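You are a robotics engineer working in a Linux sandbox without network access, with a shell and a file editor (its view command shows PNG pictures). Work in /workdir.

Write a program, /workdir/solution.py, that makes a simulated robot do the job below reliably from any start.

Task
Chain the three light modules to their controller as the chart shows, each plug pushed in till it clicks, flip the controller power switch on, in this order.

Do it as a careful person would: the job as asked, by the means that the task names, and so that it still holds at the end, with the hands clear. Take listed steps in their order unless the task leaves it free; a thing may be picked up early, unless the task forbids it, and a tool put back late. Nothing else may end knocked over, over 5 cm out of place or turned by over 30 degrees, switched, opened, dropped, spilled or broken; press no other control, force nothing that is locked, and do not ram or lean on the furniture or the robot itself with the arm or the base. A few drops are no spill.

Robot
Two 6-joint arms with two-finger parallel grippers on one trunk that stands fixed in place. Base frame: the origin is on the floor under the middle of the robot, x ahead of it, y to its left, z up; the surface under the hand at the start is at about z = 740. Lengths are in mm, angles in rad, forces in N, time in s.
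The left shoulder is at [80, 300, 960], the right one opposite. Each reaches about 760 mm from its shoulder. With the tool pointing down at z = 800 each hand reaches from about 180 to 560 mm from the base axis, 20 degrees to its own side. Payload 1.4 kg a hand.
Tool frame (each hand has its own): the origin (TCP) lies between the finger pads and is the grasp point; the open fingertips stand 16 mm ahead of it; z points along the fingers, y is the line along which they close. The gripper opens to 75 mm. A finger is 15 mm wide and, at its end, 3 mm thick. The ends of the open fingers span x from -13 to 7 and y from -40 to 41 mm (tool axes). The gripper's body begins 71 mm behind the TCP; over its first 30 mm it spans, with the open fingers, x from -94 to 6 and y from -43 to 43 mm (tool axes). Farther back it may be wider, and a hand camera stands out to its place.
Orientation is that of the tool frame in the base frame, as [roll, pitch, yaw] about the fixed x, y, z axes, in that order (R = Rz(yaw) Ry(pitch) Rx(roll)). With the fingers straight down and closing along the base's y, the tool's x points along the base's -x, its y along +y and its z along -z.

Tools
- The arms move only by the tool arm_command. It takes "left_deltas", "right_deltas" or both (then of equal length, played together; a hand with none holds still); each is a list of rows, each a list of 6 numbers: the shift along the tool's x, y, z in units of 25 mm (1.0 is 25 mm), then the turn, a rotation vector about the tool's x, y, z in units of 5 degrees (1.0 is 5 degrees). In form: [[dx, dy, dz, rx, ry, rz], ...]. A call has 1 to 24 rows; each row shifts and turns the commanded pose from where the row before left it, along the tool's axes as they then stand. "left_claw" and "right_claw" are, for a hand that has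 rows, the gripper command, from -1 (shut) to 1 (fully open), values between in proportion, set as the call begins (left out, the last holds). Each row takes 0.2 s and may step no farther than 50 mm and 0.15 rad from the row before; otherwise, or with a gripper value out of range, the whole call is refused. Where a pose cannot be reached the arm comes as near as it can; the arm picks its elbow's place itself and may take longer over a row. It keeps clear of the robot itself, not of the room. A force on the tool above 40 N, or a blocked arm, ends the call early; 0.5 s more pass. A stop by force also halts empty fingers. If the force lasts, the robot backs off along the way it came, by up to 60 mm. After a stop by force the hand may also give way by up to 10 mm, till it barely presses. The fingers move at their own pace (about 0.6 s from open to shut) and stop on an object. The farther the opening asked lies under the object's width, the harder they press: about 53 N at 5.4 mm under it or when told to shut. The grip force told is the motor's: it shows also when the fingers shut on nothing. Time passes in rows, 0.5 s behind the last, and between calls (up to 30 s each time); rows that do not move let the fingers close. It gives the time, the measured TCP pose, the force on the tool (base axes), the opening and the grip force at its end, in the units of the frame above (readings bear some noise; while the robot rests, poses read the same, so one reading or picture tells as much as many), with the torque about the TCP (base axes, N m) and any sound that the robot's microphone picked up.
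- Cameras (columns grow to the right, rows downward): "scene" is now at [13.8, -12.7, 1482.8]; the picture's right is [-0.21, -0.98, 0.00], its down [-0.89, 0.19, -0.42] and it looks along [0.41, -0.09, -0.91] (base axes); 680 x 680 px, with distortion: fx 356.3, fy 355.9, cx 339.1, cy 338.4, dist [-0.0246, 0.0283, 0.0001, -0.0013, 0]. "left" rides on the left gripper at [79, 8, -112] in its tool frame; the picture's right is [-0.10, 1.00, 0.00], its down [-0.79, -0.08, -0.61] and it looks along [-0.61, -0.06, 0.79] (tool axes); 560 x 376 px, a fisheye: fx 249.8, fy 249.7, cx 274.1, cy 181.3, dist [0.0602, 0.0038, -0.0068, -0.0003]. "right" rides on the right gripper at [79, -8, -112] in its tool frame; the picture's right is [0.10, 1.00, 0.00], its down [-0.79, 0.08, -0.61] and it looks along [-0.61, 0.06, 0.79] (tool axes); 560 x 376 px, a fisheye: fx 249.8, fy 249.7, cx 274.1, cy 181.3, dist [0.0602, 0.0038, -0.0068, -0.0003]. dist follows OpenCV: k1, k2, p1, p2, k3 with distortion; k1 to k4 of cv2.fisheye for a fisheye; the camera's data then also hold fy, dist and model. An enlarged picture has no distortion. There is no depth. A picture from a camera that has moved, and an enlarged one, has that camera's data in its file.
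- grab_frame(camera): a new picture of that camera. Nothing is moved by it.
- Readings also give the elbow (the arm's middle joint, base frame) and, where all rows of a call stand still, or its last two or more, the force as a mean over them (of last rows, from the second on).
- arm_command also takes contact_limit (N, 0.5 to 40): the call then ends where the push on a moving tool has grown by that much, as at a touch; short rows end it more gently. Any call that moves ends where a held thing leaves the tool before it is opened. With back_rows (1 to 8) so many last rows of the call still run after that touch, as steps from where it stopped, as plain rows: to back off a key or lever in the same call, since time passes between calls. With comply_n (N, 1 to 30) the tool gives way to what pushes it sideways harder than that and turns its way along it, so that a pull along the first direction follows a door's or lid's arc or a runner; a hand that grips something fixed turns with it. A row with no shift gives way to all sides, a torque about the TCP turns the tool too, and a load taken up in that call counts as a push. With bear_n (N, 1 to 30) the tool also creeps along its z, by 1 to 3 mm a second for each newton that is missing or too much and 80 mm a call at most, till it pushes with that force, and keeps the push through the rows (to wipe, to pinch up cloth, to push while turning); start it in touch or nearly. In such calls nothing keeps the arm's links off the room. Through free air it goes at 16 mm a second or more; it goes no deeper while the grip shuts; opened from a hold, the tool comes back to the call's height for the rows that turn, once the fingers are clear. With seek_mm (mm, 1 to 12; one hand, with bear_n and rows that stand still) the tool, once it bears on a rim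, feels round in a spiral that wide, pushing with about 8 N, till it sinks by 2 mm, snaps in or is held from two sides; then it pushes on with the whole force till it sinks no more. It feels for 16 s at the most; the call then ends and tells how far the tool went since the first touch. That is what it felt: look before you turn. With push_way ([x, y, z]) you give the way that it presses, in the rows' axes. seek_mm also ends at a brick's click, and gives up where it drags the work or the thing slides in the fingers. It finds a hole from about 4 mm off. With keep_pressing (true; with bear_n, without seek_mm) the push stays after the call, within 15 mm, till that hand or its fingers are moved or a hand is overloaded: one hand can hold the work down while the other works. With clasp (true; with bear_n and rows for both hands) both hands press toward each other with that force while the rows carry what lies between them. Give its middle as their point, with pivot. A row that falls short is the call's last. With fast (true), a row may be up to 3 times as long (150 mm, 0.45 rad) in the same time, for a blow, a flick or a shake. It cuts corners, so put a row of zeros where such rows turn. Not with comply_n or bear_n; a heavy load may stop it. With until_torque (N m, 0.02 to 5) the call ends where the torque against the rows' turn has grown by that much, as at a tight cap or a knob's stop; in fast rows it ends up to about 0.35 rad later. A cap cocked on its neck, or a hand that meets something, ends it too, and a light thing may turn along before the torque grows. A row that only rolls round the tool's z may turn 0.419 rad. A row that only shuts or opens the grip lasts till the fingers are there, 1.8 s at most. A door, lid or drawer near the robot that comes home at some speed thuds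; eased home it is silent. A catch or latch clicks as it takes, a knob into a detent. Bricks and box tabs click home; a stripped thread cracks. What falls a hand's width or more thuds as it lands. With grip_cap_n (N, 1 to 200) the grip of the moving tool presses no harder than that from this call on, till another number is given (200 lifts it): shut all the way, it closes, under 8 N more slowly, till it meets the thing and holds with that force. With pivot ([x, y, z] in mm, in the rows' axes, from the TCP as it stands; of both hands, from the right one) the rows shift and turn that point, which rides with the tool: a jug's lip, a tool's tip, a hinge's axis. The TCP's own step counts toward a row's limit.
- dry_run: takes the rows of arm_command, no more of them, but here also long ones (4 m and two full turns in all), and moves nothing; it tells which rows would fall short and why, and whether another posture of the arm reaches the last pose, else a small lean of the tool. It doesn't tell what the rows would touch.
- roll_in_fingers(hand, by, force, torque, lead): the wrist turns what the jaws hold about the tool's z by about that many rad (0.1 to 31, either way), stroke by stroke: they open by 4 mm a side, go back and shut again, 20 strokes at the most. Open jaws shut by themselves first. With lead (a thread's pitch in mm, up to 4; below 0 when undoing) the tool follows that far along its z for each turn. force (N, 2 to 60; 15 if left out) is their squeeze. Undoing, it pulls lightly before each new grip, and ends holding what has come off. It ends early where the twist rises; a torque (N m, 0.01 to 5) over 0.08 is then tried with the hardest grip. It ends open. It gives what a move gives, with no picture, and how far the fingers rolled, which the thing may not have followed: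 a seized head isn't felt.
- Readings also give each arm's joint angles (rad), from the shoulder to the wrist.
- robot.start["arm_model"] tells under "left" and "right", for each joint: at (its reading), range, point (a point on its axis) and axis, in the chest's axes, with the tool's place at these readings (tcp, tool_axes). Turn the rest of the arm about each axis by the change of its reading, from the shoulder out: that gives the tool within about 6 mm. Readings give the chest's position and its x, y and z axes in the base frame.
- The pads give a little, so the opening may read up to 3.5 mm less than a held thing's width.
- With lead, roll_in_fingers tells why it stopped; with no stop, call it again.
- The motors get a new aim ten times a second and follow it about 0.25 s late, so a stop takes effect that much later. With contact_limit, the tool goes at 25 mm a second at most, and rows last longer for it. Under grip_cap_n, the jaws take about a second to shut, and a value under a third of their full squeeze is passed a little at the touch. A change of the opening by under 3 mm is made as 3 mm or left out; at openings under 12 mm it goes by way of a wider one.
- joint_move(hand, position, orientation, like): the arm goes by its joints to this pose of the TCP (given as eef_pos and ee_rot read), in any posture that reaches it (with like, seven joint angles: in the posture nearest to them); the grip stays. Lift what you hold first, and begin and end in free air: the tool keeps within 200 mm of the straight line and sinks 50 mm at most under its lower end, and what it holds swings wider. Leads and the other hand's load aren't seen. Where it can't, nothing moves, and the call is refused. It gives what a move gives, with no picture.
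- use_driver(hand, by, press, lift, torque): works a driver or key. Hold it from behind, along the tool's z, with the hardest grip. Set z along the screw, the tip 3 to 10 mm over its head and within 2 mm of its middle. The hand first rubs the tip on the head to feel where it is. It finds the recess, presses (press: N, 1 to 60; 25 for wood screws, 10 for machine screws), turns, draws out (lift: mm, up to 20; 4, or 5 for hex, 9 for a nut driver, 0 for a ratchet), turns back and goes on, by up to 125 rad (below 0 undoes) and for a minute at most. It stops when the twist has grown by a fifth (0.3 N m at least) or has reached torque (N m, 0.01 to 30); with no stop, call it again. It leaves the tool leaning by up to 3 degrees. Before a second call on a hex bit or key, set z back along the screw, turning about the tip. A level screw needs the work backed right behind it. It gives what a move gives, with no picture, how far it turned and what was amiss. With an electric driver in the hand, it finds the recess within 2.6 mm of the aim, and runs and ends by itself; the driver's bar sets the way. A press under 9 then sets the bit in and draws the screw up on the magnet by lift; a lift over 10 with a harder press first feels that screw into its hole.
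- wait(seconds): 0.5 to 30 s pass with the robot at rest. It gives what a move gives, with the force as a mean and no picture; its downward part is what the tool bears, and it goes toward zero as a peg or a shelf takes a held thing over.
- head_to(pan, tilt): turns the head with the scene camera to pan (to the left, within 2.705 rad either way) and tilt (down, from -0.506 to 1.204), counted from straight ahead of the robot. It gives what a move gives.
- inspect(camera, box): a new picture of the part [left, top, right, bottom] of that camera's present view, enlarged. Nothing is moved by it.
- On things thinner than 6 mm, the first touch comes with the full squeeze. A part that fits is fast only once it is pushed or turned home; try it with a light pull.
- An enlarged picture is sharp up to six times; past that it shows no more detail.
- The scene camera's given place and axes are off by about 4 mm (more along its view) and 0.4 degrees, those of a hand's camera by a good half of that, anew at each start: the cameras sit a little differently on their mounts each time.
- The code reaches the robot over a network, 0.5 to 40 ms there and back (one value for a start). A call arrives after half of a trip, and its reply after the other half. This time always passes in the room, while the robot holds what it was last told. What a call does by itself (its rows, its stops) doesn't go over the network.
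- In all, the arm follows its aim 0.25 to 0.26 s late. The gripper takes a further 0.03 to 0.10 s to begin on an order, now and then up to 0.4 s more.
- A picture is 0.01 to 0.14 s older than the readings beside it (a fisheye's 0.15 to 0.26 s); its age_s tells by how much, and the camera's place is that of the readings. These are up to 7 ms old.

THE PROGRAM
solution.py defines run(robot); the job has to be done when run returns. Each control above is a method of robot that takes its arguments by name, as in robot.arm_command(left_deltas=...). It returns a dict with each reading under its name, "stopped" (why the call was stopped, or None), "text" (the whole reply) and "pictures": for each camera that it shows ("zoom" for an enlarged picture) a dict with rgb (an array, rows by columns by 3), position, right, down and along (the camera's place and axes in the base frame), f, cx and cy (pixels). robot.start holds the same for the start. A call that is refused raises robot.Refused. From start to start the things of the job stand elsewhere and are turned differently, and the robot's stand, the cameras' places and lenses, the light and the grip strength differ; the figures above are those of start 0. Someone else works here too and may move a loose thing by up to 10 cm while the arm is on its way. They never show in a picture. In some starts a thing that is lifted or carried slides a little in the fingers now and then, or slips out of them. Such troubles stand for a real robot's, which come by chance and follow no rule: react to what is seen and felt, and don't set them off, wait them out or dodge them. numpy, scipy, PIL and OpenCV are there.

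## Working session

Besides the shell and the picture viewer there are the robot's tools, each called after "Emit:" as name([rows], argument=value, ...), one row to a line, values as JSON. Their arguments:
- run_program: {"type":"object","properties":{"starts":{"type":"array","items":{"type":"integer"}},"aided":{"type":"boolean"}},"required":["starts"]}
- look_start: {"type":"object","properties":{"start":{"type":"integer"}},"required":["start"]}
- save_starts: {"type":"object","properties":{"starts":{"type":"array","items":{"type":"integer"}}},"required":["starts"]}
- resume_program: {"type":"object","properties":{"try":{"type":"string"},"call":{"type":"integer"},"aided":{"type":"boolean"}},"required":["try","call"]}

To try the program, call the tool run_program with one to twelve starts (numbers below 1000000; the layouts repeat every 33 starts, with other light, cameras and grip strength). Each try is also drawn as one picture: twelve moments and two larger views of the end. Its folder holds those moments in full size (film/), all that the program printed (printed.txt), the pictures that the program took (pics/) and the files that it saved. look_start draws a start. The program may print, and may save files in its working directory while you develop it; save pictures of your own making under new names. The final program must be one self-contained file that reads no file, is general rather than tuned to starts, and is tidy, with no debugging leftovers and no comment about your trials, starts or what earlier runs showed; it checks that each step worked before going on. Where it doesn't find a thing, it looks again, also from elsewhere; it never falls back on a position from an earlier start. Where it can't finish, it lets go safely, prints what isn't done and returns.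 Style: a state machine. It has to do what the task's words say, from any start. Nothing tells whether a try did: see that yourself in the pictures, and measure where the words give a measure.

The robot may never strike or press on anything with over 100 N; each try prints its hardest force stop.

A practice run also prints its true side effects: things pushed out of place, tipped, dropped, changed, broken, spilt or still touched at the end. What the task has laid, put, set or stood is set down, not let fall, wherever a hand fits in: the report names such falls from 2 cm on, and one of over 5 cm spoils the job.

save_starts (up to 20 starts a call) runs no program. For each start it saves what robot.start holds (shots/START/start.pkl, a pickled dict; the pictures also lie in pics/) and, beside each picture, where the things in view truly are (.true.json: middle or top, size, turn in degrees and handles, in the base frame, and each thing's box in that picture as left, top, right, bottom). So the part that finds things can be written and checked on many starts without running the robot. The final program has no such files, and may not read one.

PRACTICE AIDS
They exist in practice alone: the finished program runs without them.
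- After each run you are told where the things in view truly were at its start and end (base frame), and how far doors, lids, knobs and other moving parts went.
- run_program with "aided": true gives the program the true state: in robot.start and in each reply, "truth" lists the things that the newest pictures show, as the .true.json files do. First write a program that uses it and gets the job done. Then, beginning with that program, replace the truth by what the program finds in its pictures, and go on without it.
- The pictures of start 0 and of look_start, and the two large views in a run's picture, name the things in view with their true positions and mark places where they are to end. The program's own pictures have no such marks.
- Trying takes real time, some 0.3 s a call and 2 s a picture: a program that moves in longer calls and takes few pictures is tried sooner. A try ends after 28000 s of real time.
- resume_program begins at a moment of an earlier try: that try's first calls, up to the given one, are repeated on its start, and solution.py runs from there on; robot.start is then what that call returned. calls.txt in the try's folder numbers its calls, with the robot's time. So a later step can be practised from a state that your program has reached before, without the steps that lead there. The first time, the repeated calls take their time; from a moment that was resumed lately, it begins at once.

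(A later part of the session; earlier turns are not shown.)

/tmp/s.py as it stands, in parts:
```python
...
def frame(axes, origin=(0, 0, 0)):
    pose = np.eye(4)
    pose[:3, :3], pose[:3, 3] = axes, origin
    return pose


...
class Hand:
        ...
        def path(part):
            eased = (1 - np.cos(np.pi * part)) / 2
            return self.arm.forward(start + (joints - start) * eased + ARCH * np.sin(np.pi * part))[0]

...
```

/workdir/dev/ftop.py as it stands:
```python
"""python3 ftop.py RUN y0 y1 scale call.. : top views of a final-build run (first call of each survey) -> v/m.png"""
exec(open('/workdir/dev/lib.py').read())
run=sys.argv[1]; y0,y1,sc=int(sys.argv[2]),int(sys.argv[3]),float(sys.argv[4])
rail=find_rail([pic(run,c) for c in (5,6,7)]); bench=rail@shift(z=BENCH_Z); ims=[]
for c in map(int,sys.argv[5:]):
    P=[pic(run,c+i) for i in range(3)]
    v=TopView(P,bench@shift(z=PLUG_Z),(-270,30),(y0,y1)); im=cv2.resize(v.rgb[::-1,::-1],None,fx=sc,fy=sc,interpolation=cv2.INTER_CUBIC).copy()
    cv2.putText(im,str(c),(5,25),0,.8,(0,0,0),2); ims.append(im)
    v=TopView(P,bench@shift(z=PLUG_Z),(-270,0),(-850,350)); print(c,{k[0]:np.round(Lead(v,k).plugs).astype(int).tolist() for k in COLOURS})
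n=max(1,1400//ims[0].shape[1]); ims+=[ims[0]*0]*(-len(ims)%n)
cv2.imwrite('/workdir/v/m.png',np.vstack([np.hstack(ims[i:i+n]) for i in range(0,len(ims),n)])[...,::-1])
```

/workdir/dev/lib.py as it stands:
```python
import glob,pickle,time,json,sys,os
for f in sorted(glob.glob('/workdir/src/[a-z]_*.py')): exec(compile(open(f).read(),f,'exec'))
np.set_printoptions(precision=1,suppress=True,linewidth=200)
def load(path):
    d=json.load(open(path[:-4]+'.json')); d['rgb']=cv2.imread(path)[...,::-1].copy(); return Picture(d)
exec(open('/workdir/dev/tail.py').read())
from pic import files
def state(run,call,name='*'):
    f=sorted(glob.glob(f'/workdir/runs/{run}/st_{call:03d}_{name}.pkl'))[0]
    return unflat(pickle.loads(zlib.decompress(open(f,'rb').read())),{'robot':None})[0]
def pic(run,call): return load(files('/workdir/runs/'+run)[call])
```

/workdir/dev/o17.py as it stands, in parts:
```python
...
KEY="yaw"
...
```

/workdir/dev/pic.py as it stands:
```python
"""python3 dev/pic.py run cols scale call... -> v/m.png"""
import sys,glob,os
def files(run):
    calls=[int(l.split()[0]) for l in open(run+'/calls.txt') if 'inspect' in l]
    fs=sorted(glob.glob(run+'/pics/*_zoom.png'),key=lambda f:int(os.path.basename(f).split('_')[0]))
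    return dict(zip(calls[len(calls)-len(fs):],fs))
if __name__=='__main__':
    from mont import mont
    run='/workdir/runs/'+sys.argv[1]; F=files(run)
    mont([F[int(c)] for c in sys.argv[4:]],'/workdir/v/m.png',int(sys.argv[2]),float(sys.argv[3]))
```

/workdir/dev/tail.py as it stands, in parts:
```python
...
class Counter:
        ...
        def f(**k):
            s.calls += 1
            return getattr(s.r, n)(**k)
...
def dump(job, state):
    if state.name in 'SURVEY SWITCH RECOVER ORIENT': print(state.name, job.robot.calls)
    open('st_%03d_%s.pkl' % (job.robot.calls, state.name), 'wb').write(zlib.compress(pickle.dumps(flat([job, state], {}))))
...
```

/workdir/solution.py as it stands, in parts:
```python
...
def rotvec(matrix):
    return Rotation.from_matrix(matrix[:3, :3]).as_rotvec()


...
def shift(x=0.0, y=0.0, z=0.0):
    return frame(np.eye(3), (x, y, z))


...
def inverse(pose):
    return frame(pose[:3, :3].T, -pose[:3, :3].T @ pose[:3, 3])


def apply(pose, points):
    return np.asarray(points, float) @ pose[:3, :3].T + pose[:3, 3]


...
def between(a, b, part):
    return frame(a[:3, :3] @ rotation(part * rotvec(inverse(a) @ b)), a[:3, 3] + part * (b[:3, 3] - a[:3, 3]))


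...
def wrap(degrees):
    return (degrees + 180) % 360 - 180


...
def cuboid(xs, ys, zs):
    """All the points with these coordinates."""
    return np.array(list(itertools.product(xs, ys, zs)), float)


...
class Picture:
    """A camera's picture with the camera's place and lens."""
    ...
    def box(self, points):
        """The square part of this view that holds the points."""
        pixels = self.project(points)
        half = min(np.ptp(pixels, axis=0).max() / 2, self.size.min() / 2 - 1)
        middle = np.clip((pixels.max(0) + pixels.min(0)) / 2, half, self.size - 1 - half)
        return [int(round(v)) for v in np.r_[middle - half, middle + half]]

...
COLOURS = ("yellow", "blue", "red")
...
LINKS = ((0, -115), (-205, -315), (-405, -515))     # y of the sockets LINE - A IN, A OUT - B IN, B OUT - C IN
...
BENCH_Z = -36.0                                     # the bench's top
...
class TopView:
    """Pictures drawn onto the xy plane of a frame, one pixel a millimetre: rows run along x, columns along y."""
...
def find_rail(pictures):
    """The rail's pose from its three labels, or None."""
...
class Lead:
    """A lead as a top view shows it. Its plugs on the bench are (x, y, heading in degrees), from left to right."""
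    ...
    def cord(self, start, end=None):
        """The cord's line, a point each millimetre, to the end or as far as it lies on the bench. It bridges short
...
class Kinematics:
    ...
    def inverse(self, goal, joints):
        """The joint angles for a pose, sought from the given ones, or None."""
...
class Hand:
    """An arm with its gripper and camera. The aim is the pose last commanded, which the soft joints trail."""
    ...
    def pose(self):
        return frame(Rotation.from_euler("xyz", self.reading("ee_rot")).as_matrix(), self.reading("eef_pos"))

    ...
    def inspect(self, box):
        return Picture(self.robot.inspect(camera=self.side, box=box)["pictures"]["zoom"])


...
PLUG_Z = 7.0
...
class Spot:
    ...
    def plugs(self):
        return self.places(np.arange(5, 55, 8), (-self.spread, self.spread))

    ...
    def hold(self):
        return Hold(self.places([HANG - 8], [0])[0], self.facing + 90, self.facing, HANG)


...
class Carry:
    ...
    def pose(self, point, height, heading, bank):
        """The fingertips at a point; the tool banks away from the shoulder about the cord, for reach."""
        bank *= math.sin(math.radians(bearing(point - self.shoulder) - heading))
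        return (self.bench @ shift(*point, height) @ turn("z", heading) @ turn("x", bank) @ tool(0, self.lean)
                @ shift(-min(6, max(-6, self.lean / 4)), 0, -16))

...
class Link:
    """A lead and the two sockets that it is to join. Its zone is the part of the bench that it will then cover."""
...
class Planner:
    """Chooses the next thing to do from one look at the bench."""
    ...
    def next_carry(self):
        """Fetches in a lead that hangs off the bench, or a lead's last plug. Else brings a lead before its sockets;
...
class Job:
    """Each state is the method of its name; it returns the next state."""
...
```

View /workdir/v/m.png

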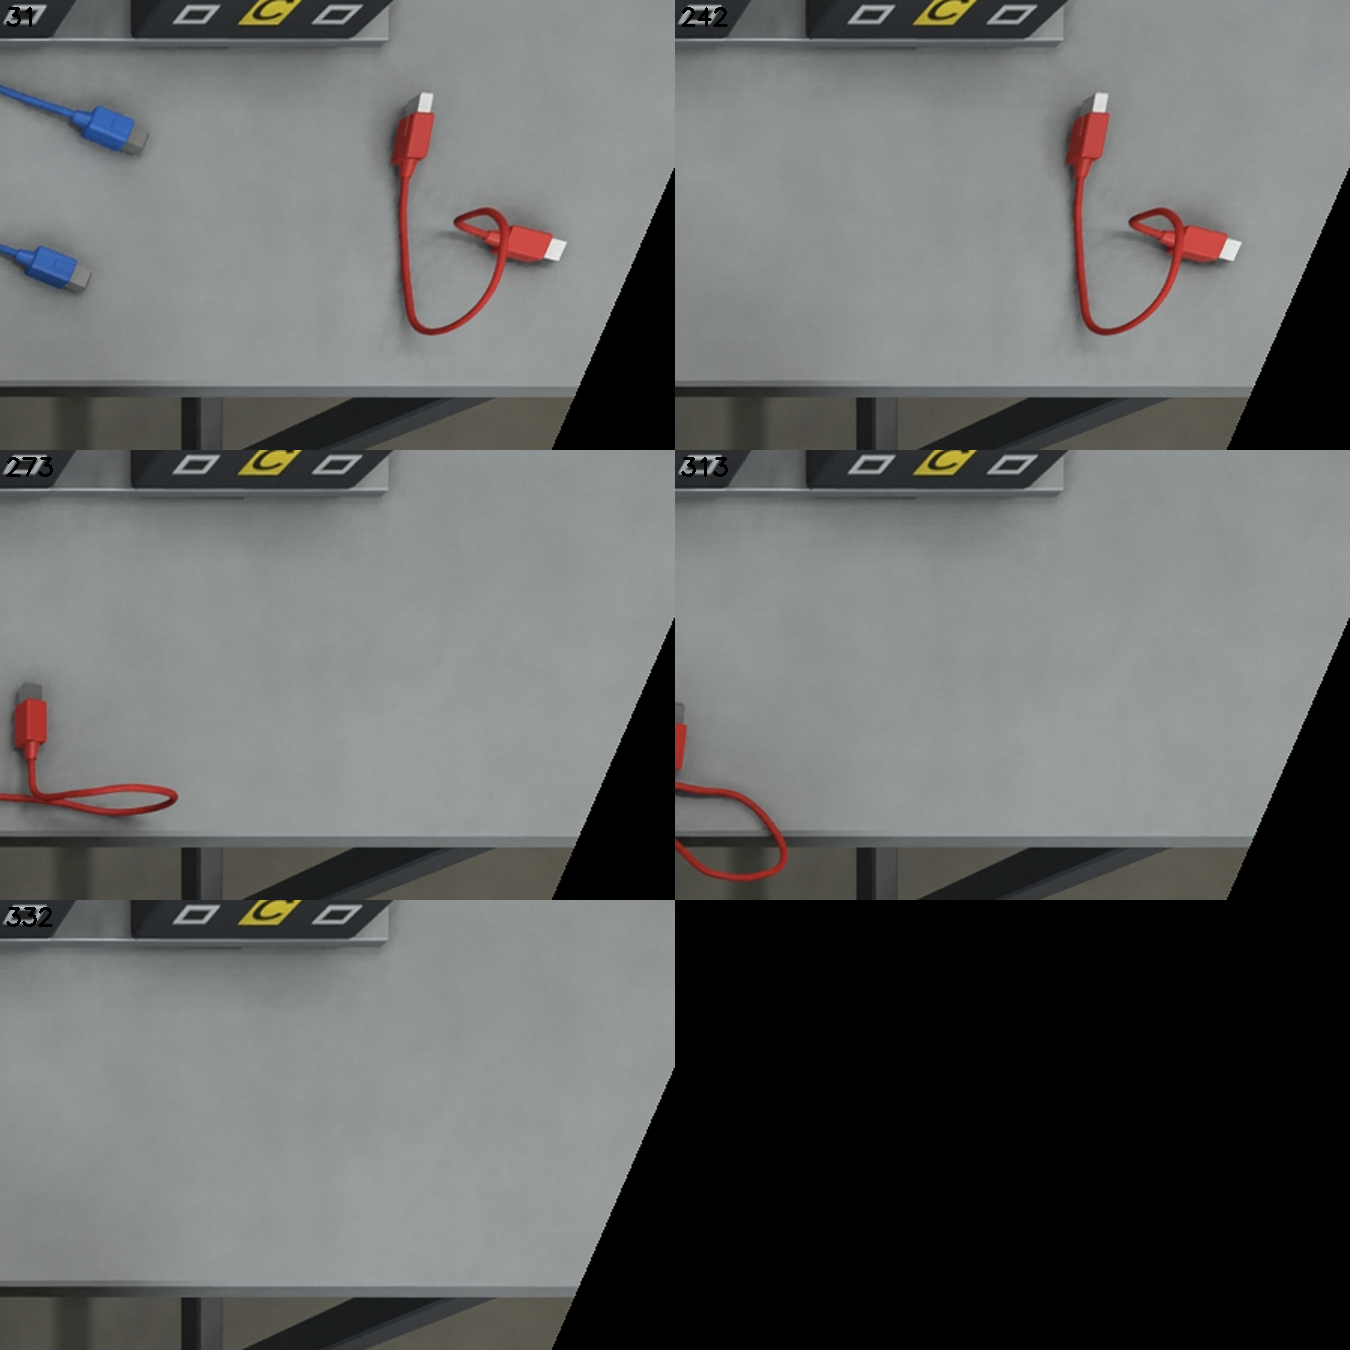

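View /workdir/v/m2.png

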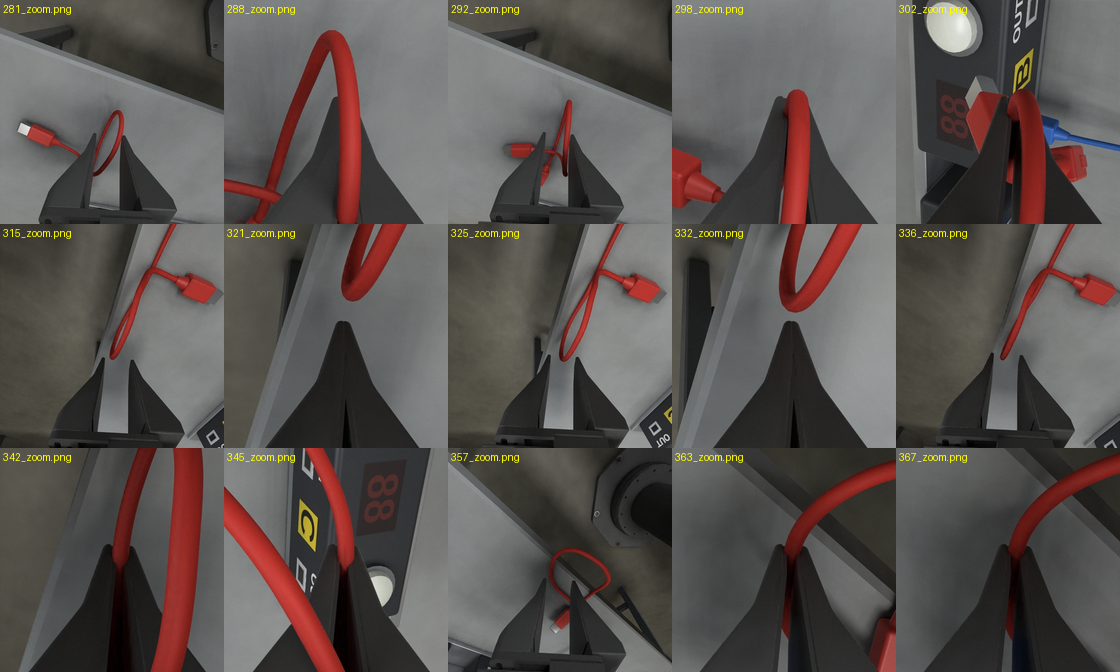

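```bash
cd /workdir/dev && python3 ftop.py 045_start341 -560 200 0.9 9 273 313 && python3 - <<'EOF'
import sys,cv2,numpy as np; sys.path.insert(0,'/workdir/dev')
from pic import files; from mont import mont
F=files('/workdir/runs/045_start341')
im=cv2.imread('/workdir/runs/045_start341/film/01_35s.png'); print(im.shape)
h,w=im.shape[:2]; c=im[int(.33*h):int(.63*h),int(.65*w):int(.95*w)]
ims=[cv2.resize(x,(340,340),interpolation=cv2.INTER_CUBIC) for x in [cv2.imread(F[k]) for k in (15,21,25)]+[c]]
a=cv2.imread('/workdir/v/m.png'); b=np.hstack(ims); W=max(a.shape[1],b.shape[1])
cv2.imwrite('/workdir/v/m.png',np.vstack([np.pad(x,((0,0),(0,W-x.shape[1]),(0,0))) for x in (a,b)]))
EOF
sed -n 9,31p /workdir/runs/045_start341/calls.txt | tr '\n' ';'
```

```text
9 {'y': [[-172, -128, 80], [-73, -141, 82]], 'b': [[-148, -433, -110], [-56, -470, -112]], 'r': [[-181, 19, 88], [-82, 18, 90]]}
273 {'y': [], 'b': [], 'r': [[-190, -353, 72], [-154, -421, 0]]}
313 {'y': [], 'b': [], 'r': [[-185, -324, 84], [-172, -396, -6]]}
(400, 640, 3)
9 7.8 s inspect;10 7.8 s inspect;11 7.8 s inspect;12 15.8 s arm_command;13 16.5 s arm_command;14 18.2 s arm_command;15 18.2 s inspect;16 19.8 s arm_command;17 21.5 s arm_command;18 22.8 s arm_command;19 24.1 s arm_command;20 26.2 s arm_command;21 26.2 s inspect;22 30.2 s arm_command;23 35.5 s arm_command;24 37.4 s arm_command;25 37.4 s inspect;26 42.7 s arm_command;27 44.6 s arm_command;28 46.0 s arm_command;29 47.9 s arm_command;30 50.2 s arm_command;31 50.2 s inspect;
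```

View /workdir/v/m.png

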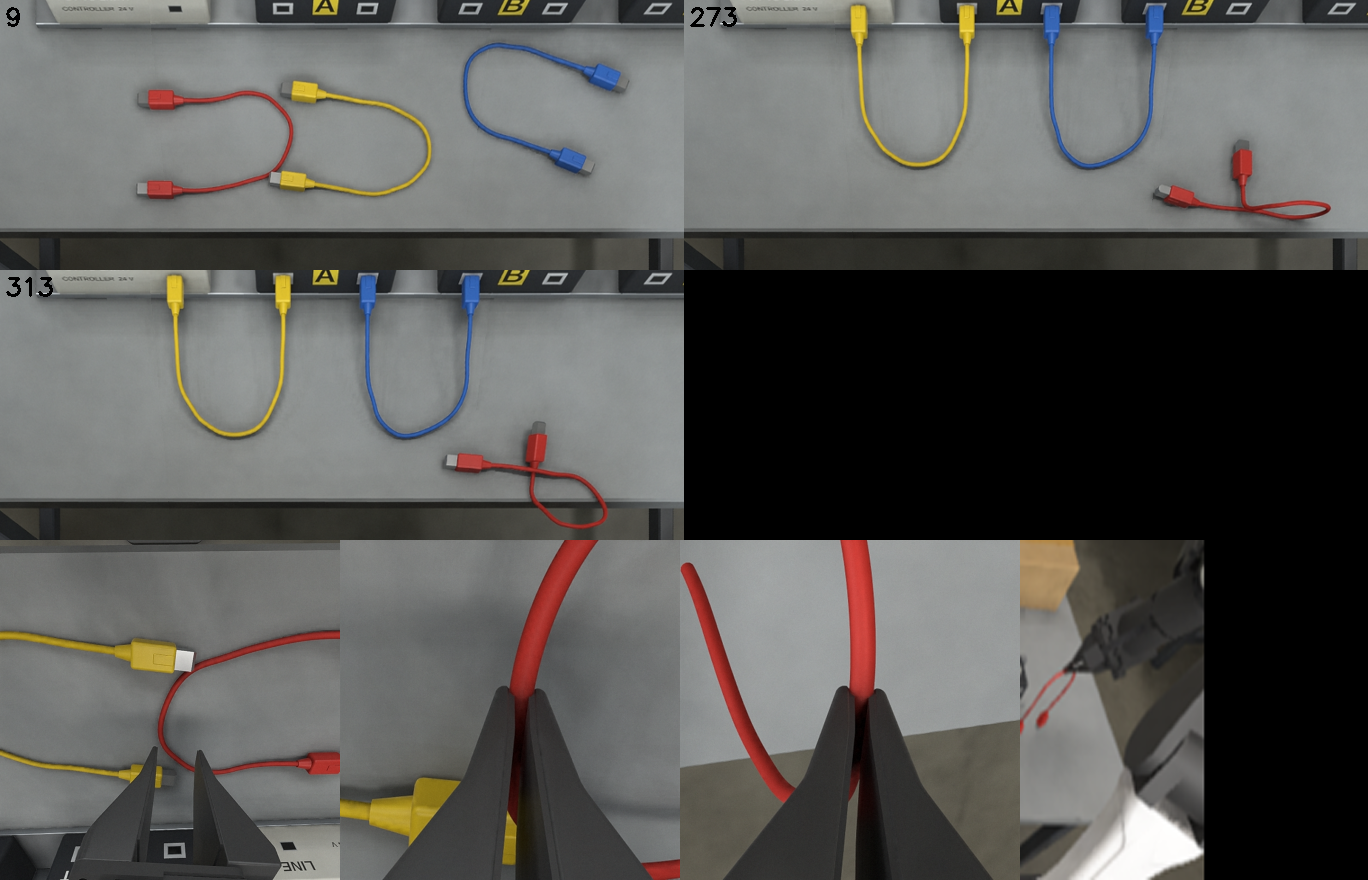

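```bash
cd /workdir && cat > /tmp/look.py <<'EOF'
def run(robot):
    r = robot.wait(seconds=0.5); p = np.array(r['right_eef_pos']); print('tcp', p, r['right_ee_rot'])
    g = robot.grab_frame(camera='scene'); s = Picture(g['pictures']['scene'])
    for t in g.get('truth', []):
        if 'red' in t['name']: print(t['name'], t['centre'])
    z = robot.inspect(camera='scene', box=s.box(p + cuboid((-110, 110), (-110, 110), (-230, 0))))
    cv2.imwrite('z.png', z['pictures']['zoom']['rgb'][..., ::-1])
    cv2.imwrite('h.png', robot.grab_frame(camera='right')['pictures']['right']['rgb'][..., ::-1])
EOF
cat src/*.py /tmp/look.py > solution.py
```

```text
(no output)
```

Emit:
resume_program(try="045_start341", call=24, aided=true)

```text
start 341: the program ran to its end; ended at 38 s after 4 calls; force stops 0; side effects: wj red lead is still touched; picture: runs/046_start341/film.png
truly, at the start (base frame, mm): yellow patch lead middle [370.0, -114.0, 743.0]; yellow plug middle [333.0, -15.0, 747.0], turned -7.0 degrees; yellow plug middle [432.0, -27.0, 747.0], turned -7.0 degrees; blue patch lead middle [437.0, -258.0, 743.0]; blue plug middle [448.0, -364.0, 747.0], turned 158.0 degrees; blue plug middle [355.0, -325.0, 747.0], turned 158.0 degrees; red patch lead middle [381.0, 39.0, 743.0]; red plug middle [323.0, 132.0, 747.0], turned -1.0 degrees; red plug middle [423.0, 131.0, 747.0], turned -1.0 degrees; controller power switch middle [555.0, 170.0, 819.0], turned to -7.0 degrees (shut -7.0, open 7.0)
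truly, at the end (base frame, mm): yellow patch lead middle [371.0, -114.0, 743.0]; yellow plug middle [337.0, -16.0, 747.0], turned -10.0 degrees; yellow plug middle [432.0, -27.0, 747.0], turned -7.0 degrees; blue patch lead middle [437.0, -258.0, 743.0]; blue plug middle [448.0, -364.0, 747.0], turned 158.0 degrees; blue plug middle [355.0, -325.0, 747.0], turned 158.0 degrees; red patch lead middle [430.0, -609.0, 924.0]; red plug middle [434.0, -567.0, 833.0], turned -89.0 degrees; red plug middle [437.0, -646.0, 826.0], turned -90.0 degrees; controller power switch middle [555.0, 170.0, 819.0], turned to -7.0 degrees (shut -7.0, open 7.0)
truly, parts that move: controller power switch turns from -7 (shut) to 7 (open) degrees: -7 at the start, -7 to -7 on the way, -7 at the end
tcp [ 427.  -602.8  990.3] [2.803, 0.009, 1.579]
red patch lead [431.0, -609.0, 924.0]
red plug [437.0, -569.0, 833.0]
red plug [440.0, -647.0, 826.0]
```

Emit:
resume_program(try="045_start341", call=265, aided=true)

```text
start 341: the program ran to its end; ended at 365 s after 4 calls; force stops 0; side effects: wj red lead is still touched; picture: runs/047_start341/film.png
truly, at the start (base frame, mm): yellow patch lead middle [370.0, -114.0, 743.0]; yellow plug middle [333.0, -15.0, 747.0], turned -7.0 degrees; yellow plug middle [432.0, -27.0, 747.0], turned -7.0 degrees; blue patch lead middle [437.0, -258.0, 743.0]; blue plug middle [448.0, -364.0, 747.0], turned 158.0 degrees; blue plug middle [355.0, -325.0, 747.0], turned 158.0 degrees; red patch lead middle [381.0, 39.0, 743.0]; red plug middle [323.0, 132.0, 747.0], turned -1.0 degrees; red plug middle [423.0, 131.0, 747.0], turned -1.0 degrees; controller power switch middle [555.0, 170.0, 819.0], turned to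 -7.0 degrees (shut -7.0, open 7.0)
truly, at the end (base frame, mm): yellow patch lead middle [401.0, 52.0, 761.0]; yellow plug middle [492.0, 110.0, 775.0], turned -90.0 degrees; yellow plug middle [492.0, -5.0, 776.0], turned -90.0 degrees; blue patch lead middle [401.0, -151.0, 760.0]; blue plug middle [492.0, -95.0, 776.0], turned -90.0 degrees; blue plug middle [492.0, -205.0, 775.0], turned -90.0 degrees; red patch lead middle [418.0, -329.0, 991.0]; red plug middle [431.0, -282.0, 901.0], turned 122.0 degrees; red plug middle [454.0, -313.0, 933.0], turned 70.0 degrees; controller power switch middle [555.0, 170.0, 819.0], turned to -7.0 degrees (shut -7.0, open 7.0)
truly, parts that move: controller power switch turns from -7 (shut) to 7 (open) degrees: -7 at the start, -7 to -7 on the way, -7 at the end
tcp [ 423.9 -350.4  986.8] [-2.721, 0.002, -1.581]
red patch lead [418.0, -329.0, 991.0]
red plug [431.0, -282.0, 901.0]
red plug [454.0, -313.0, 933.0]
```

```bash
cd /workdir && cp final_v2.py solution.py && python3 - <<'EOF'
import cv2,numpy as np
r=lambda f,w:cv2.resize(cv2.imread(f),(w,380),interpolation=cv2.INTER_AREA)
cv2.imwrite('v/m.png',np.vstack([np.hstack([r(f'runs/{k}_start341/z.png',420),r(f'runs/{k}_start341/h.png',566)]) for k in ('046','047')]))
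EOF
```

```text
(no output)
```

View /workdir/v/m.png

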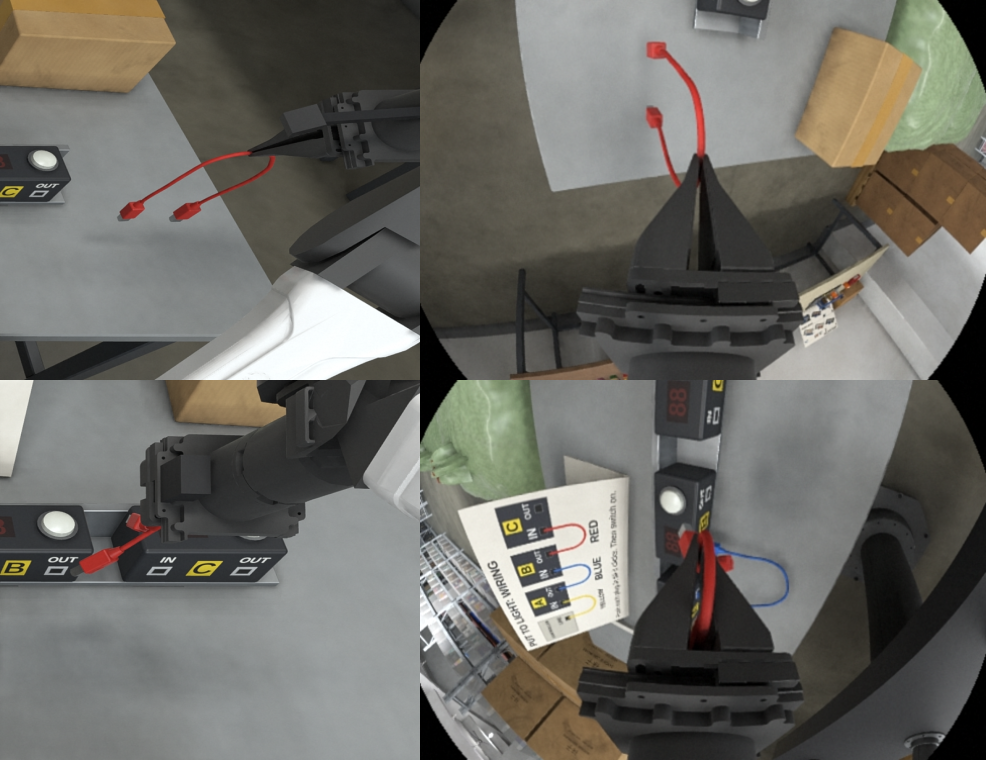

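Emit:
save_starts(starts=[341])

```text
shots/341: start.pkl, pics/000_scene.true.json, pics/000_right.true.json, pics/000_left.true.json
```

```bash
cd /workdir/dev && cat > o18.py <<'EOF'
exec(open('/workdir/dev/lib.py').read())
class Rb: pass
rb=Rb(); rb.start=pickle.load(open('/workdir/shots/341/start.pkl','rb'))
run='045_start341'
job=Job(rb); job.rail=find_rail([pic(run,c) for c in (5,6,7)]); job.bench=job.rail@shift(z=BENCH_Z)
job.links=[Link(c,s) for c,s in zip(COLOURS,LINKS)]
pl=Planner(job.hands,job.bench,job.links,[pic(run,c) for c in (9,10,11)]); c=pl.next_carry()
print(c.hand.side,c.hold.point,c.hold.hang,c.hold.facing,c.lean,c.bank,c.spot.tips,c.spot.facing)
print(c.transit[-1][:3,3]); poses=[c.transit[-1]]
for g in c.lay:
    s=poses[-1]; poses+=Hand.rows(lambda p:between(s,g,p),14)
print([tuple(apply(p,[0,0,16])[[0,2]].round().astype(int).tolist()) for p in poses])
open('/tmp/poses.py','w').write('POSES=np.array(%r)\n'%np.array(poses).tolist())
EOF
python3 o18.py; cat > /tmp/look.py <<'EOF'
def run(robot):
    ims=[]
    for a,b in ((0,9),(9,12),(12,15),(15,19),(19,24),(24,len(POSES)-1)):
        rows=[np.r_[s[:3,3]/25,np.degrees(rotvec(s))/5].tolist() for s in (inverse(p)@q for p,q in zip(POSES[a:b],POSES[a+1:b+1]))]
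        r=robot.arm_command(right_deltas=rows); p=np.array(r['right_eef_pos'])
        if a==0: s=Picture(robot.grab_frame(camera='scene')['pictures']['scene']); box=s.box(cuboid((300,510),(-690,-520),(740,950)))
        z=robot.inspect(camera='scene',box=box)
        print(b,p,r['right_opening'],[t['centre'] for t in z.get('truth',[]) if 'red plug' in t['name']])
        ims.append(cv2.resize(z['pictures']['zoom']['rgb'][...,::-1],(420,380),interpolation=cv2.INTER_AREA))
    cv2.imwrite('z.png',np.vstack([np.hstack(ims[:3]),np.hstack(ims[3:])]))
EOF
cd ..; cat src/*.py /tmp/poses.py /tmp/look.py > solution.py
```

```text
right [-121.7 -123.8] 190.0 84.65600103999328 0 25 [ -17. -720.] 0
[ 425.6 -604.1  989.8]
[(431, 975), (436, 963), (441, 952), (446, 941), (458, 935), (469, 930), (481, 925), (469, 923), (457, 922), (446, 920), (434, 919), (423, 915), (412, 911), (401, 906), (390, 902), (380, 896), (371, 889), (362, 882), (352, 876), (345, 867), (338, 858), (330, 850), (323, 841), (319, 831), (314, 821), (309, 810), (305, 800), (303, 789), (302, 779), (300, 768), (299, 757)]
```

Emit:
resume_program(try="045_start341", call=25, aided=true)

```text
start 341: the program ran to its end; ended at 47 s after 13 calls; force stops 0; side effects: wj red lead is still touched; picture: runs/049_start341/film.png
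truly, at the start (base frame, mm): yellow patch lead middle [370.0, -114.0, 743.0]; yellow plug middle [333.0, -15.0, 747.0], turned -7.0 degrees; yellow plug middle [432.0, -27.0, 747.0], turned -7.0 degrees; blue patch lead middle [437.0, -258.0, 743.0]; blue plug middle [448.0, -364.0, 747.0], turned 158.0 degrees; blue plug middle [355.0, -325.0, 747.0], turned 158.0 degrees; red patch lead middle [381.0, 39.0, 743.0]; red plug middle [323.0, 132.0, 747.0], turned -1.0 degrees; red plug middle [423.0, 131.0, 747.0], turned -1.0 degrees; controller power switch middle [555.0, 170.0, 819.0], turned to -7.0 degrees (shut -7.0, open 7.0)
truly, at the end (base frame, mm): yellow patch lead middle [371.0, -114.0, 743.0]; yellow plug middle [337.0, -16.0, 747.0], turned -10.0 degrees; yellow plug middle [432.0, -27.0, 747.0], turned -7.0 degrees; blue patch lead middle [437.0, -258.0, 743.0]; blue plug middle [448.0, -364.0, 747.0], turned 158.0 degrees; blue plug middle [355.0, -325.0, 747.0], turned 158.0 degrees; red patch lead middle [348.0, -606.0, 752.0]; red plug middle [435.0, -548.0, 747.0], turned -95.0 degrees; red plug middle [444.0, -646.0, 747.0], turned -87.0 degrees; controller power switch middle [555.0, 170.0, 819.0], turned to -7.0 degrees (shut -7.0, open 7.0)
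truly, parts that move: controller power switch turns from -7 (shut) to 7 (open) degrees: -7 at the start, -7 to -7 on the way, -7 at the end
9 [ 441.4 -603.   928. ] 2.4 [[452.0, -572.0, 771.0], [444.0, -669.0, 766.0]]
12 [ 409.  -603.2  920. ] 2.4 [[423.0, -563.0, 766.0], [420.0, -648.0, 766.0]]
15 [ 378.7 -602.8  906.4] 2.4 [[414.0, -560.0, 765.0], [405.0, -648.0, 762.0]]
19 [ 343.4 -601.5  877.3] 2.4 [[426.0, -555.0, 759.0], [430.0, -646.0, 755.0]]
24 [ 315.4 -604.5  840.6] 2.4 [[429.0, -552.0, 753.0], [441.0, -645.0, 752.0]]
30 [ 300.2 -605.8  777.6] 2.4 [[435.0, -548.0, 747.0], [444.0, -646.0, 747.0]]
```

```bash
cd /workdir && sed -i 's/((0,9),(9,12),(12,15),(15,19),(19,24),(24,len(POSES)-1))/((0,15),(15,17),(17,19),(19,21),(21,24),(24,len(POSES)-1))/' /tmp/look.py && cat src/*.py /tmp/poses.py /tmp/look.py > solution.py
```

```text
(no output)
```

Emit:
resume_program(try="045_start341", call=25, aided=true)

```text
start 341: the program ran to its end; ended at 47 s after 13 calls; force stops 0; side effects: wj red lead is still touched; picture: runs/050_start341/film.png
truly, at the start (base frame, mm): yellow patch lead middle [370.0, -114.0, 743.0]; yellow plug middle [333.0, -15.0, 747.0], turned -7.0 degrees; yellow plug middle [432.0, -27.0, 747.0], turned -7.0 degrees; blue patch lead middle [437.0, -258.0, 743.0]; blue plug middle [448.0, -364.0, 747.0], turned 158.0 degrees; blue plug middle [355.0, -325.0, 747.0], turned 158.0 degrees; red patch lead middle [381.0, 39.0, 743.0]; red plug middle [323.0, 132.0, 747.0], turned -1.0 degrees; red plug middle [423.0, 131.0, 747.0], turned -1.0 degrees; controller power switch middle [555.0, 170.0, 819.0], turned to -7.0 degrees (shut -7.0, open 7.0)
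truly, at the end (base frame, mm): yellow patch lead middle [371.0, -114.0, 743.0]; yellow plug middle [337.0, -16.0, 747.0], turned -10.0 degrees; yellow plug middle [432.0, -27.0, 747.0], turned -7.0 degrees; blue patch lead middle [437.0, -258.0, 743.0]; blue plug middle [448.0, -364.0, 747.0], turned 158.0 degrees; blue plug middle [355.0, -325.0, 747.0], turned 158.0 degrees; red patch lead middle [344.0, -609.0, 774.0]; red plug middle [434.0, -580.0, 751.0], turned -119.0 degrees; red plug middle [362.0, -650.0, 761.0], turned -87.0 degrees; controller power switch middle [555.0, 170.0, 819.0], turned to -7.0 degrees (shut -7.0, open 7.0)
truly, parts that move: controller power switch turns from -7 (shut) to 7 (open) degrees: -7 at the start, -7 to -7 on the way, -7 at the end
15 [ 378.9 -602.2  906.3] 2.4 [[374.0, -569.0, 765.0], [363.0, -651.0, 762.0]]
17 [ 360.6 -601.9  893.6] 2.4 [[374.0, -566.0, 764.0], [365.0, -650.0, 760.0]]
19 [ 343.8 -601.5  878.9] 2.4 [[374.0, -564.0, 763.0], [366.0, -649.0, 759.0]]
21 [ 329.8 -600.9  861.7] 2.4 [[371.0, -561.0, 761.0], [367.0, -649.0, 756.0]]
24 [ 315.1 -604.   841. ] 2.4 [[430.0, -584.0, 756.0], [367.0, -649.0, 757.0]]
30 [ 301.2 -605.4  777.6] 2.4 [[434.0, -580.0, 751.0], [362.0, -650.0, 761.0]]
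```

```bash
cd /workdir
cat >> dev/o18.py <<'EOF'
open('/workdir/dev/c341.py','w').write('C=object.__new__(Carry); C.bench=np.array(%r); C.shoulder=np.array(%r); C.lean=0; HEAD=%r; TIPS=np.array([-17.,-720.]); AIM=np.array(%r)\n'%(c.bench.tolist(),c.shoulder.tolist(),float(c.heading+wrap(c.spot.facing-c.hold.facing)),c.transit[-1].tolist()))
EOF
(cd dev; python3 o18.py >/dev/null)
cat > dev/x51.py <<'EOF'
def smooth(poses, n=4):
    p = [poses[0]] * (n - 1) + list(poses) + [poses[-1]] * (n - 1)
    return [between(between(p[i], p[i + 1], .5), between(p[i + 2], p[i + 3], .5), .5) for i in range(len(p) - 3)]
def run(robot):
    st = {'aim': AIM}
    def go(goals, step, sm=False):
        poses = [st['aim']]
        for g in goals:
            s = poses[-1]; poses += Hand.rows(lambda p: between(s, g, p), step)
        poses = smooth(poses)[1:] if sm else poses[1:] + poses[-1:]
        for k in range(0, len(poses), 24):
            rows = []
            for q in poses[k:k + 24]:
                s = inverse(st['aim']) @ q; st['aim'] = q; rows.append(np.r_[s[:3, 3] / 25, np.degrees(rotvec(s)) / 5].tolist())
            r = robot.arm_command(right_deltas=rows)
        return r
    P = lambda x, h, b=25, y=0: C.pose(TIPS + [x, y], h, HEAD, b)
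    def arc(hang, ks): return [P(-(hang - 8) * math.sin(a), 14 + (hang - 22) * math.cos(a), 25 * (.5 + .5 * math.cos(a))) for a in np.linspace(0, math.pi / 2, 7)[ks]]
    s = Picture(robot.grab_frame(camera='scene')['pictures']['scene']); box = s.box(cuboid((300, 510), (-690, -520), (740, 950)))
    for name, (path, step, sm) in VARIANTS(P, arc).items():
        out = []
        for dz in DZS:
            go([P(-50, 232, y=60)], 20); go([P(-50, 232)], 20, sm); robot.wait(seconds=1.5)
            r = go([shift(z=dz) @ p for p in path], step, sm)
            xs = [t['centre'][0] for t in robot.inspect(camera='scene', box=box)['truth'] if 'red plug' in t['name']]
            out.append('%d:%d/%d' % (dz, *(np.array(xs) - r['right_eef_pos'][0])) if len(xs) == 2 and r['right_opening'] > .5 else '%d:?' % dz)
        print(name, ' '.join(out))
DZS = (-24, -16, -8, -4, 0, 4, 8, 16, 24)
def VARIANTS(P, arc): return {
    'V0': ([P(-35, 198)] + arc(190, slice(0, 4)), 14, False),
    'V1': ([P(-35, 198)] + arc(190, slice(0, 4)), 14, True),
    'V2': ([P(0, 215), P(0, 196), P(-60, 180), P(-100, 160), P(-129, 133)], 14, True),
    'V3': ([P(0, 215), P(0, 196), P(-60, 180), P(-100, 160), P(-129, 133)], 22, True),
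    'V4': ([P(0, 205), P(-120, 165), P(-150, 133)], 14, True),
    'V5': ([P(0, 205), P(-120, 165), P(-150, 133)], 24, True),
}
EOF
cat src/*.py dev/c341.py dev/x51.py > solution.py
```

```text
(no output)
```

Emit:
resume_program(try="045_start341", call=25, aided=true)

```text
start 341: the program ran to its end; ended at 440 s after 271 calls; force stops 0; side effects: wj red lead is still touched; picture: runs/051_start341/film.png
truly, at the start (base frame, mm): yellow patch lead middle [370.0, -114.0, 743.0]; yellow plug middle [333.0, -15.0, 747.0], turned -7.0 degrees; yellow plug middle [432.0, -27.0, 747.0], turned -7.0 degrees; blue patch lead middle [437.0, -258.0, 743.0]; blue plug middle [448.0, -364.0, 747.0], turned 158.0 degrees; blue plug middle [355.0, -325.0, 747.0], turned 158.0 degrees; red patch lead middle [381.0, 39.0, 743.0]; red plug middle [323.0, 132.0, 747.0], turned -1.0 degrees; red plug middle [423.0, 131.0, 747.0], turned -1.0 degrees; controller power switch middle [555.0, 170.0, 819.0], turned to -7.0 degrees (shut -7.0, open 7.0)
truly, at the end (base frame, mm): yellow patch lead middle [371.0, -114.0, 743.0]; yellow plug middle [337.0, -16.0, 747.0], turned -10.0 degrees; yellow plug middle [432.0, -27.0, 747.0], turned -7.0 degrees; blue patch lead middle [437.0, -258.0, 743.0]; blue plug middle [448.0, -364.0, 747.0], turned 158.0 degrees; blue plug middle [355.0, -325.0, 747.0], turned 158.0 degrees; red patch lead middle [573.0, -577.0, 918.0]; red plug middle [576.0, -534.0, 827.0], turned -94.0 degrees; red plug middle [572.0, -613.0, 821.0], turned -93.0 degrees; controller power switch middle [555.0, 170.0, 819.0], turned to -7.0 degrees (shut -7.0, open 7.0); small taped carton middle [860.0, -630.0, 800.0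], turned -95.0 degrees
truly, parts that move: controller power switch turns from -7 (shut) to 7 (open) degrees: -7 at the start, -7 to -7 on the way, -7 at the end
V0 -24:105/103 -16:96/109 -8:96/102 -4:45/93 0:60/90 4:49/83 8:35/40 16:14/36 24:13/18
V1 -24:105/108 -16:100/111 -8:91/88 -4:30/99 0:49/89 4:56/85 8:-5/30 16:28/36 24:13/-9
V2 -24:107/115 -16:100/109 -8:44/95 -4:90/97 0:39/93 4:31/33 8:16/47 16:3/4 24:6/5
V3 -24:5/4 -16:9/8 -8:0/-3 -4:0/-3 0:3/0 4:3/0 8:4/2 16:5/2 24:10/9
V4 -24:0/-2 -16:3/0 -8:1/-2 -4:2/-3 0:4/0 4:5/2 8:7/3 16:8/5 24:8/5
V5 -24:7/4 -16:8/4 -8:11/7 -4:10/7 0:9/6 4:7/4 8:8/3 16:10/6 24:8/4
```

```bash
cd /workdir && cat > dev/x51.py <<'EOF'
def smooth(poses, n=4):
    p = [poses[0]] * (n - 1) + list(poses) + [poses[-1]] * (n - 1)
    return [between(between(p[i], p[i + 1], .5), between(p[i + 2], p[i + 3], .5), .5) for i in range(len(p) - 3)]
def run(robot):
    st = {'aim': AIM, 'bad': ''}
    def go(goals, step, sm=False):
        poses = [st['aim']]
        for g in goals:
            s = poses[-1]; poses += Hand.rows(lambda p: between(s, g, p), step)
        poses = smooth(poses)[1:] if sm else poses[1:] + poses[-1:]
        for k in range(0, len(poses), 24):
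            rows = []
            for q in poses[k:k + 24]:
                s = inverse(st['aim']) @ q; st['aim'] = q; rows.append(np.r_[s[:3, 3] / 25, np.degrees(rotvec(s)) / 5].tolist())
            r = robot.arm_command(right_deltas=rows)
            if r['stopped'] or 'out of reach' in r['text']:
                st['aim'] = frame(Rotation.from_euler('xyz', r['right_ee_rot']).as_matrix(), r['right_eef_pos']); st['bad'] = '!'; break
        return r
    P = lambda x, h, b=25, y=0: C.pose(TIPS + [x, y], h, HEAD, b)
    def arc(top, first=0): return [P(-182 * math.sin(a), 14 + (top - 14) * math.cos(a), 25 * (.5 + .5 * math.cos(a))) for a in np.linspace(0, math.pi / 2, 7)[first:]]
    s = Picture(robot.grab_frame(camera='scene')['pictures']['scene']); box = s.box(cuboid((280, 510), (-720, -500), (740, 800)))
    for name, (path, step, sm) in VARIANTS(P, arc).items():
        out = []
        for dz in DZS:
            st['bad'] = ''
            go([P(-100, 232, y=60)], 15); go([P(-50, 232)], 20); robot.wait(seconds=1.5)
            r = go(path(dz), step, sm)
            T = [t for t in robot.inspect(camera='scene', box=box)['truth'] if 'red plug' in t['name']]
            out.append('%d:' % dz + '/'.join('%d%s' % (t['centre'][0] - r['right_eef_pos'][0], '*' * (t['centre'][2] > 749 or abs(wrap(t[KEY] + 90)) > 45)) for t in T) + st['bad'] + 'DROP' * (r['right_opening'] < .5))
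        print(name, ' '.join(out))
DZS = (-48, -40, -32, -24, -16, -8, 0, 8, 16)
def VARIANTS(P, arc): return {
    'V0': (lambda dz: [P(-35, 198 + dz)] + arc(182 + dz), 14, False),
    'V1': (lambda dz: [P(-35, 198 + dz)] + arc(182 + dz), 14, True),
    'V2': (lambda dz: [P(-10, 205 + dz), P(0, 192 + dz)] + arc(182 + dz), 14, False),
    'V3': (lambda dz: [P(-10, 205 + dz), P(0, 192 + dz)] + arc(182 + dz), 14, True),
}
EOF
grep -n "KEY *=" dev/o17.py dev/o12.py | cut -c1-200; python3 -c "
import json;T=json.load(open('/workdir/shots/341/pics/000_scene.true.json'));T=T if isinstance(T,list) else T['things'];print([t for t in T if 'red plug' in t['name']][0])"
```

```text
dev/o17.py:62:KEY="yaw"
dev/o12.py:54:KEY="yaw"
{'name': 'red plug', 'centre': [323.0, 132.0, 747.0], 'size': [16.0, 14.0, 51.0], 'yaw': -1.0, 'tilt': 90, 'foot_top_z': [740.0, 754.0], 'box': [271, 411, 290, 418]}
```

```bash
cd /workdir && echo 'KEY="yaw"' >> dev/x51.py && cat src/*.py dev/c341.py dev/x51.py > solution.py
```

```text
(no output)
```

Emit:
resume_program(try="045_start341", call=25, aided=true)

```text
start 341: the program ran to its end; ended at 571 s after 217 calls; force stops 0; side effects: wj red lead is still touched; picture: runs/052_start341/film.png
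truly, at the start (base frame, mm): yellow patch lead middle [370.0, -114.0, 743.0]; yellow plug middle [333.0, -15.0, 747.0], turned -7.0 degrees; yellow plug middle [432.0, -27.0, 747.0], turned -7.0 degrees; blue patch lead middle [437.0, -258.0, 743.0]; blue plug middle [448.0, -364.0, 747.0], turned 158.0 degrees; blue plug middle [355.0, -325.0, 747.0], turned 158.0 degrees; red patch lead middle [381.0, 39.0, 743.0]; red plug middle [323.0, 132.0, 747.0], turned -1.0 degrees; red plug middle [423.0, 131.0, 747.0], turned -1.0 degrees; controller power switch middle [555.0, 170.0, 819.0], turned to -7.0 degrees (shut -7.0, open 7.0)
truly, at the end (base frame, mm): yellow patch lead middle [371.0, -114.0, 743.0]; yellow plug middle [337.0, -16.0, 747.0], turned -10.0 degrees; yellow plug middle [432.0, -27.0, 747.0], turned -7.0 degrees; blue patch lead middle [437.0, -258.0, 743.0]; blue plug middle [448.0, -364.0, 747.0], turned 158.0 degrees; blue plug middle [355.0, -325.0, 747.0], turned 158.0 degrees; red patch lead middle [347.0, -596.0, 749.0]; red plug middle [435.0, -547.0, 747.0], turned -102.0 degrees; red plug middle [440.0, -626.0, 747.0], turned -78.0 degrees; controller power switch middle [555.0, 170.0, 819.0], turned to -7.0 degrees (shut -7.0, open 7.0)
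truly, parts that move: controller power switch turns from -7 (shut) to 7 (open) degrees: -7 at the start, -7 to -7 on the way, -7 at the end
V0 -48:136/143 -40:125/-31 -32:134/141 -24:135/140 -16:137/141 -8:134/140 0:134/141 8:133/140 16:132/141
V1 -48:139/144 -40:138/143 -32:137/142 -24:137/142 -16:136/141 -8:136/141 0:135/141 8:132/141 16:135/141
V2 -48:137/144 -40:136/142 -32:138/143 -24:137/142 -16:135/141 -8:137/142 0:136/142 8:133/141 16:134/139
V3 -48:138/144 -40:137/143 -32:138/144 -24:138/143 -16:138/144 -8:136/141 0:136/142 8:132/142 16:136/141
```

```bash
cd /workdir && cp final_v2.py solution.py && cp -r src src_bak45; cd dev; cat > t18.py <<'EOF'
"""traced lengths and heading differences of loose leads in all surveys of some runs"""
exec(open('/workdir/dev/lib.py').read())
from multiprocessing import Pool
def one(run):
    F=files('/workdir/runs/'+run); S={c for c,f in F.items() if json.load(open(f[:-4]+'.json'))['position'][2]>1300}
    calls=open('/workdir/runs/'+run+'/calls.txt').read().split('\n'); grabs=[int(l.split()[0]) for l in calls if 'grab_frame' in l]
    out=[]; rail=None; c=0
    while c<max(F):
        c+=1
        if not {c,c+1,c+2}<=S: continue
        P=[load(F[c+i]) for i in range(3)]
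        if c-1 in grabs:
            if len(out)>60: break
            rail=find_rail(P); c+=3 if c==grabs[0]+1 else 2; continue
        v=TopView(P,rail@shift(z=BENCH_Z+PLUG_Z),(-270,0),(-850,350))
        for k in COLOURS:
            l=Lead(v,k)
            if len(l.plugs)==2: out.append((run,c,k[0],len(l.cord(*l.plugs)),int(abs(wrap(l.plugs[0][2]-l.plugs[1][2])))))
        c+=2
    return out
runs=[os.path.basename(r) for p in ('039','041','043','045') for r in sorted(glob.glob('/workdir/runs/'+p+'_*'))]
with Pool(2) as p: R=sum(p.map(one,runs),[])
pickle.dump(R,open('/tmp/R.pkl','wb'))
L=np.array([r[3] for r in R]); H=np.array([r[4] for r in R]); print(len(R),np.percentile(L,[1,3,5,10,50,90,99]),np.percentile(H,[50,90,95,99]))
seen=set()
for r in R:
    k=(r[0],r[2],r[3]//8,r[4]//8)
    if (r[3]<315 or r[3]>365 or r[4]>50) and k not in seen: seen.add(k); print(*r)
EOF
OMP_NUM_THREADS=1 timeout 570 python3 t18.py
```

```text
multiprocessing.pool.RemoteTraceback: 
"""
Traceback (most recent call last):
  File "/workdir/dev/t18.py", line 15, in one
    v=TopView(P,rail@shift(z=BENCH_Z+PLUG_Z),(-270,0),(-850,350))
                ~~~~^~~~~~~~~~~~~~~~~~~~~~~~
ValueError: matmul: Input operand 0 does not have enough dimensions (has 0, gufunc core with signature (n?,k),(k,m?)->(n?,m?) requires 1)
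"""

The above exception was the direct cause of the following exception:

Traceback (most recent call last):
  File "/workdir/dev/t18.py", line 22, in <module>
    with Pool(2) as p: R=sum(p.map(one,runs),[])
                             ~~~~~^^^^^^^^^^
ValueError: matmul: Input operand 0 does not have enough dimensions (has 0, gufunc core with signature (n?,k),(k,m?)->(n?,m?) requires 1)
```

```bash
cd /workdir/dev; sed -i "s/^        v=TopView(P,rail/        if rail is None: rail=find_rail(P)\n        if rail is None: continue\n        v=TopView(P,rail/" t18.py; OMP_NUM_THREADS=1 timeout 570 python3 t18.py 2>&1 | tail -40
```

```text
684 [221. 287. 329. 336. 344. 347. 348.] [ 6. 28. 34. 94.]
039_start219 53 y 341 68
041_start240 39 y 287 14
045_start341 31 r 221 94
045_start341 273 r 303 72
045_start341 313 r 310 90
045_start343 9 r 230 2
045_start343 31 r 225 22
045_start347 72 y 343 58
045_start351 51 y 337 68
```

```bash
cd /workdir/dev; python3 - <<'EOF'
import pickle
R=pickle.load(open('/tmp/R.pkl','rb')); print([r[1:] for r in R if r[0]=='045_start343' and r[2]=='r'])
EOF
python3 ftop.py 045_start343 -760 150 0.75 9 31 && python3 - <<'EOF'
import cv2,numpy as np,glob
a=cv2.imread('/workdir/v/m.png'); f=sorted(glob.glob('/workdir/runs/045_start343/film/*'))
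b=cv2.imread('/workdir/runs/045_start343/film.png')[600:]
W=max(a.shape[1],b.shape[1]); cv2.imwrite('/workdir/v/m.png',np.vstack([np.pad(x,((0,0),(0,W-x.shape[1]),(0,0))) for x in (a,b)]))
EOF
```

```text
[(9, 'r', 230, 2), (31, 'r', 225, 22), (54, 'r', 225, 22), (74, 'r', 231, 6)]
9 {'y': [[-154, -152, 52], [-103, -201, 68]], 'b': [[-88, -428, -84], [-189, -429, -80]], 'r': [[-43, -39, 104], [-139, -67, 106]]}
31 {'y': [[-153, -152, 52], [-103, -201, 68]], 'b': [[-88, -428, -84], [-189, -429, -80]], 'r': [[-144, -670, 26], [-113, -723, 48]]}
```

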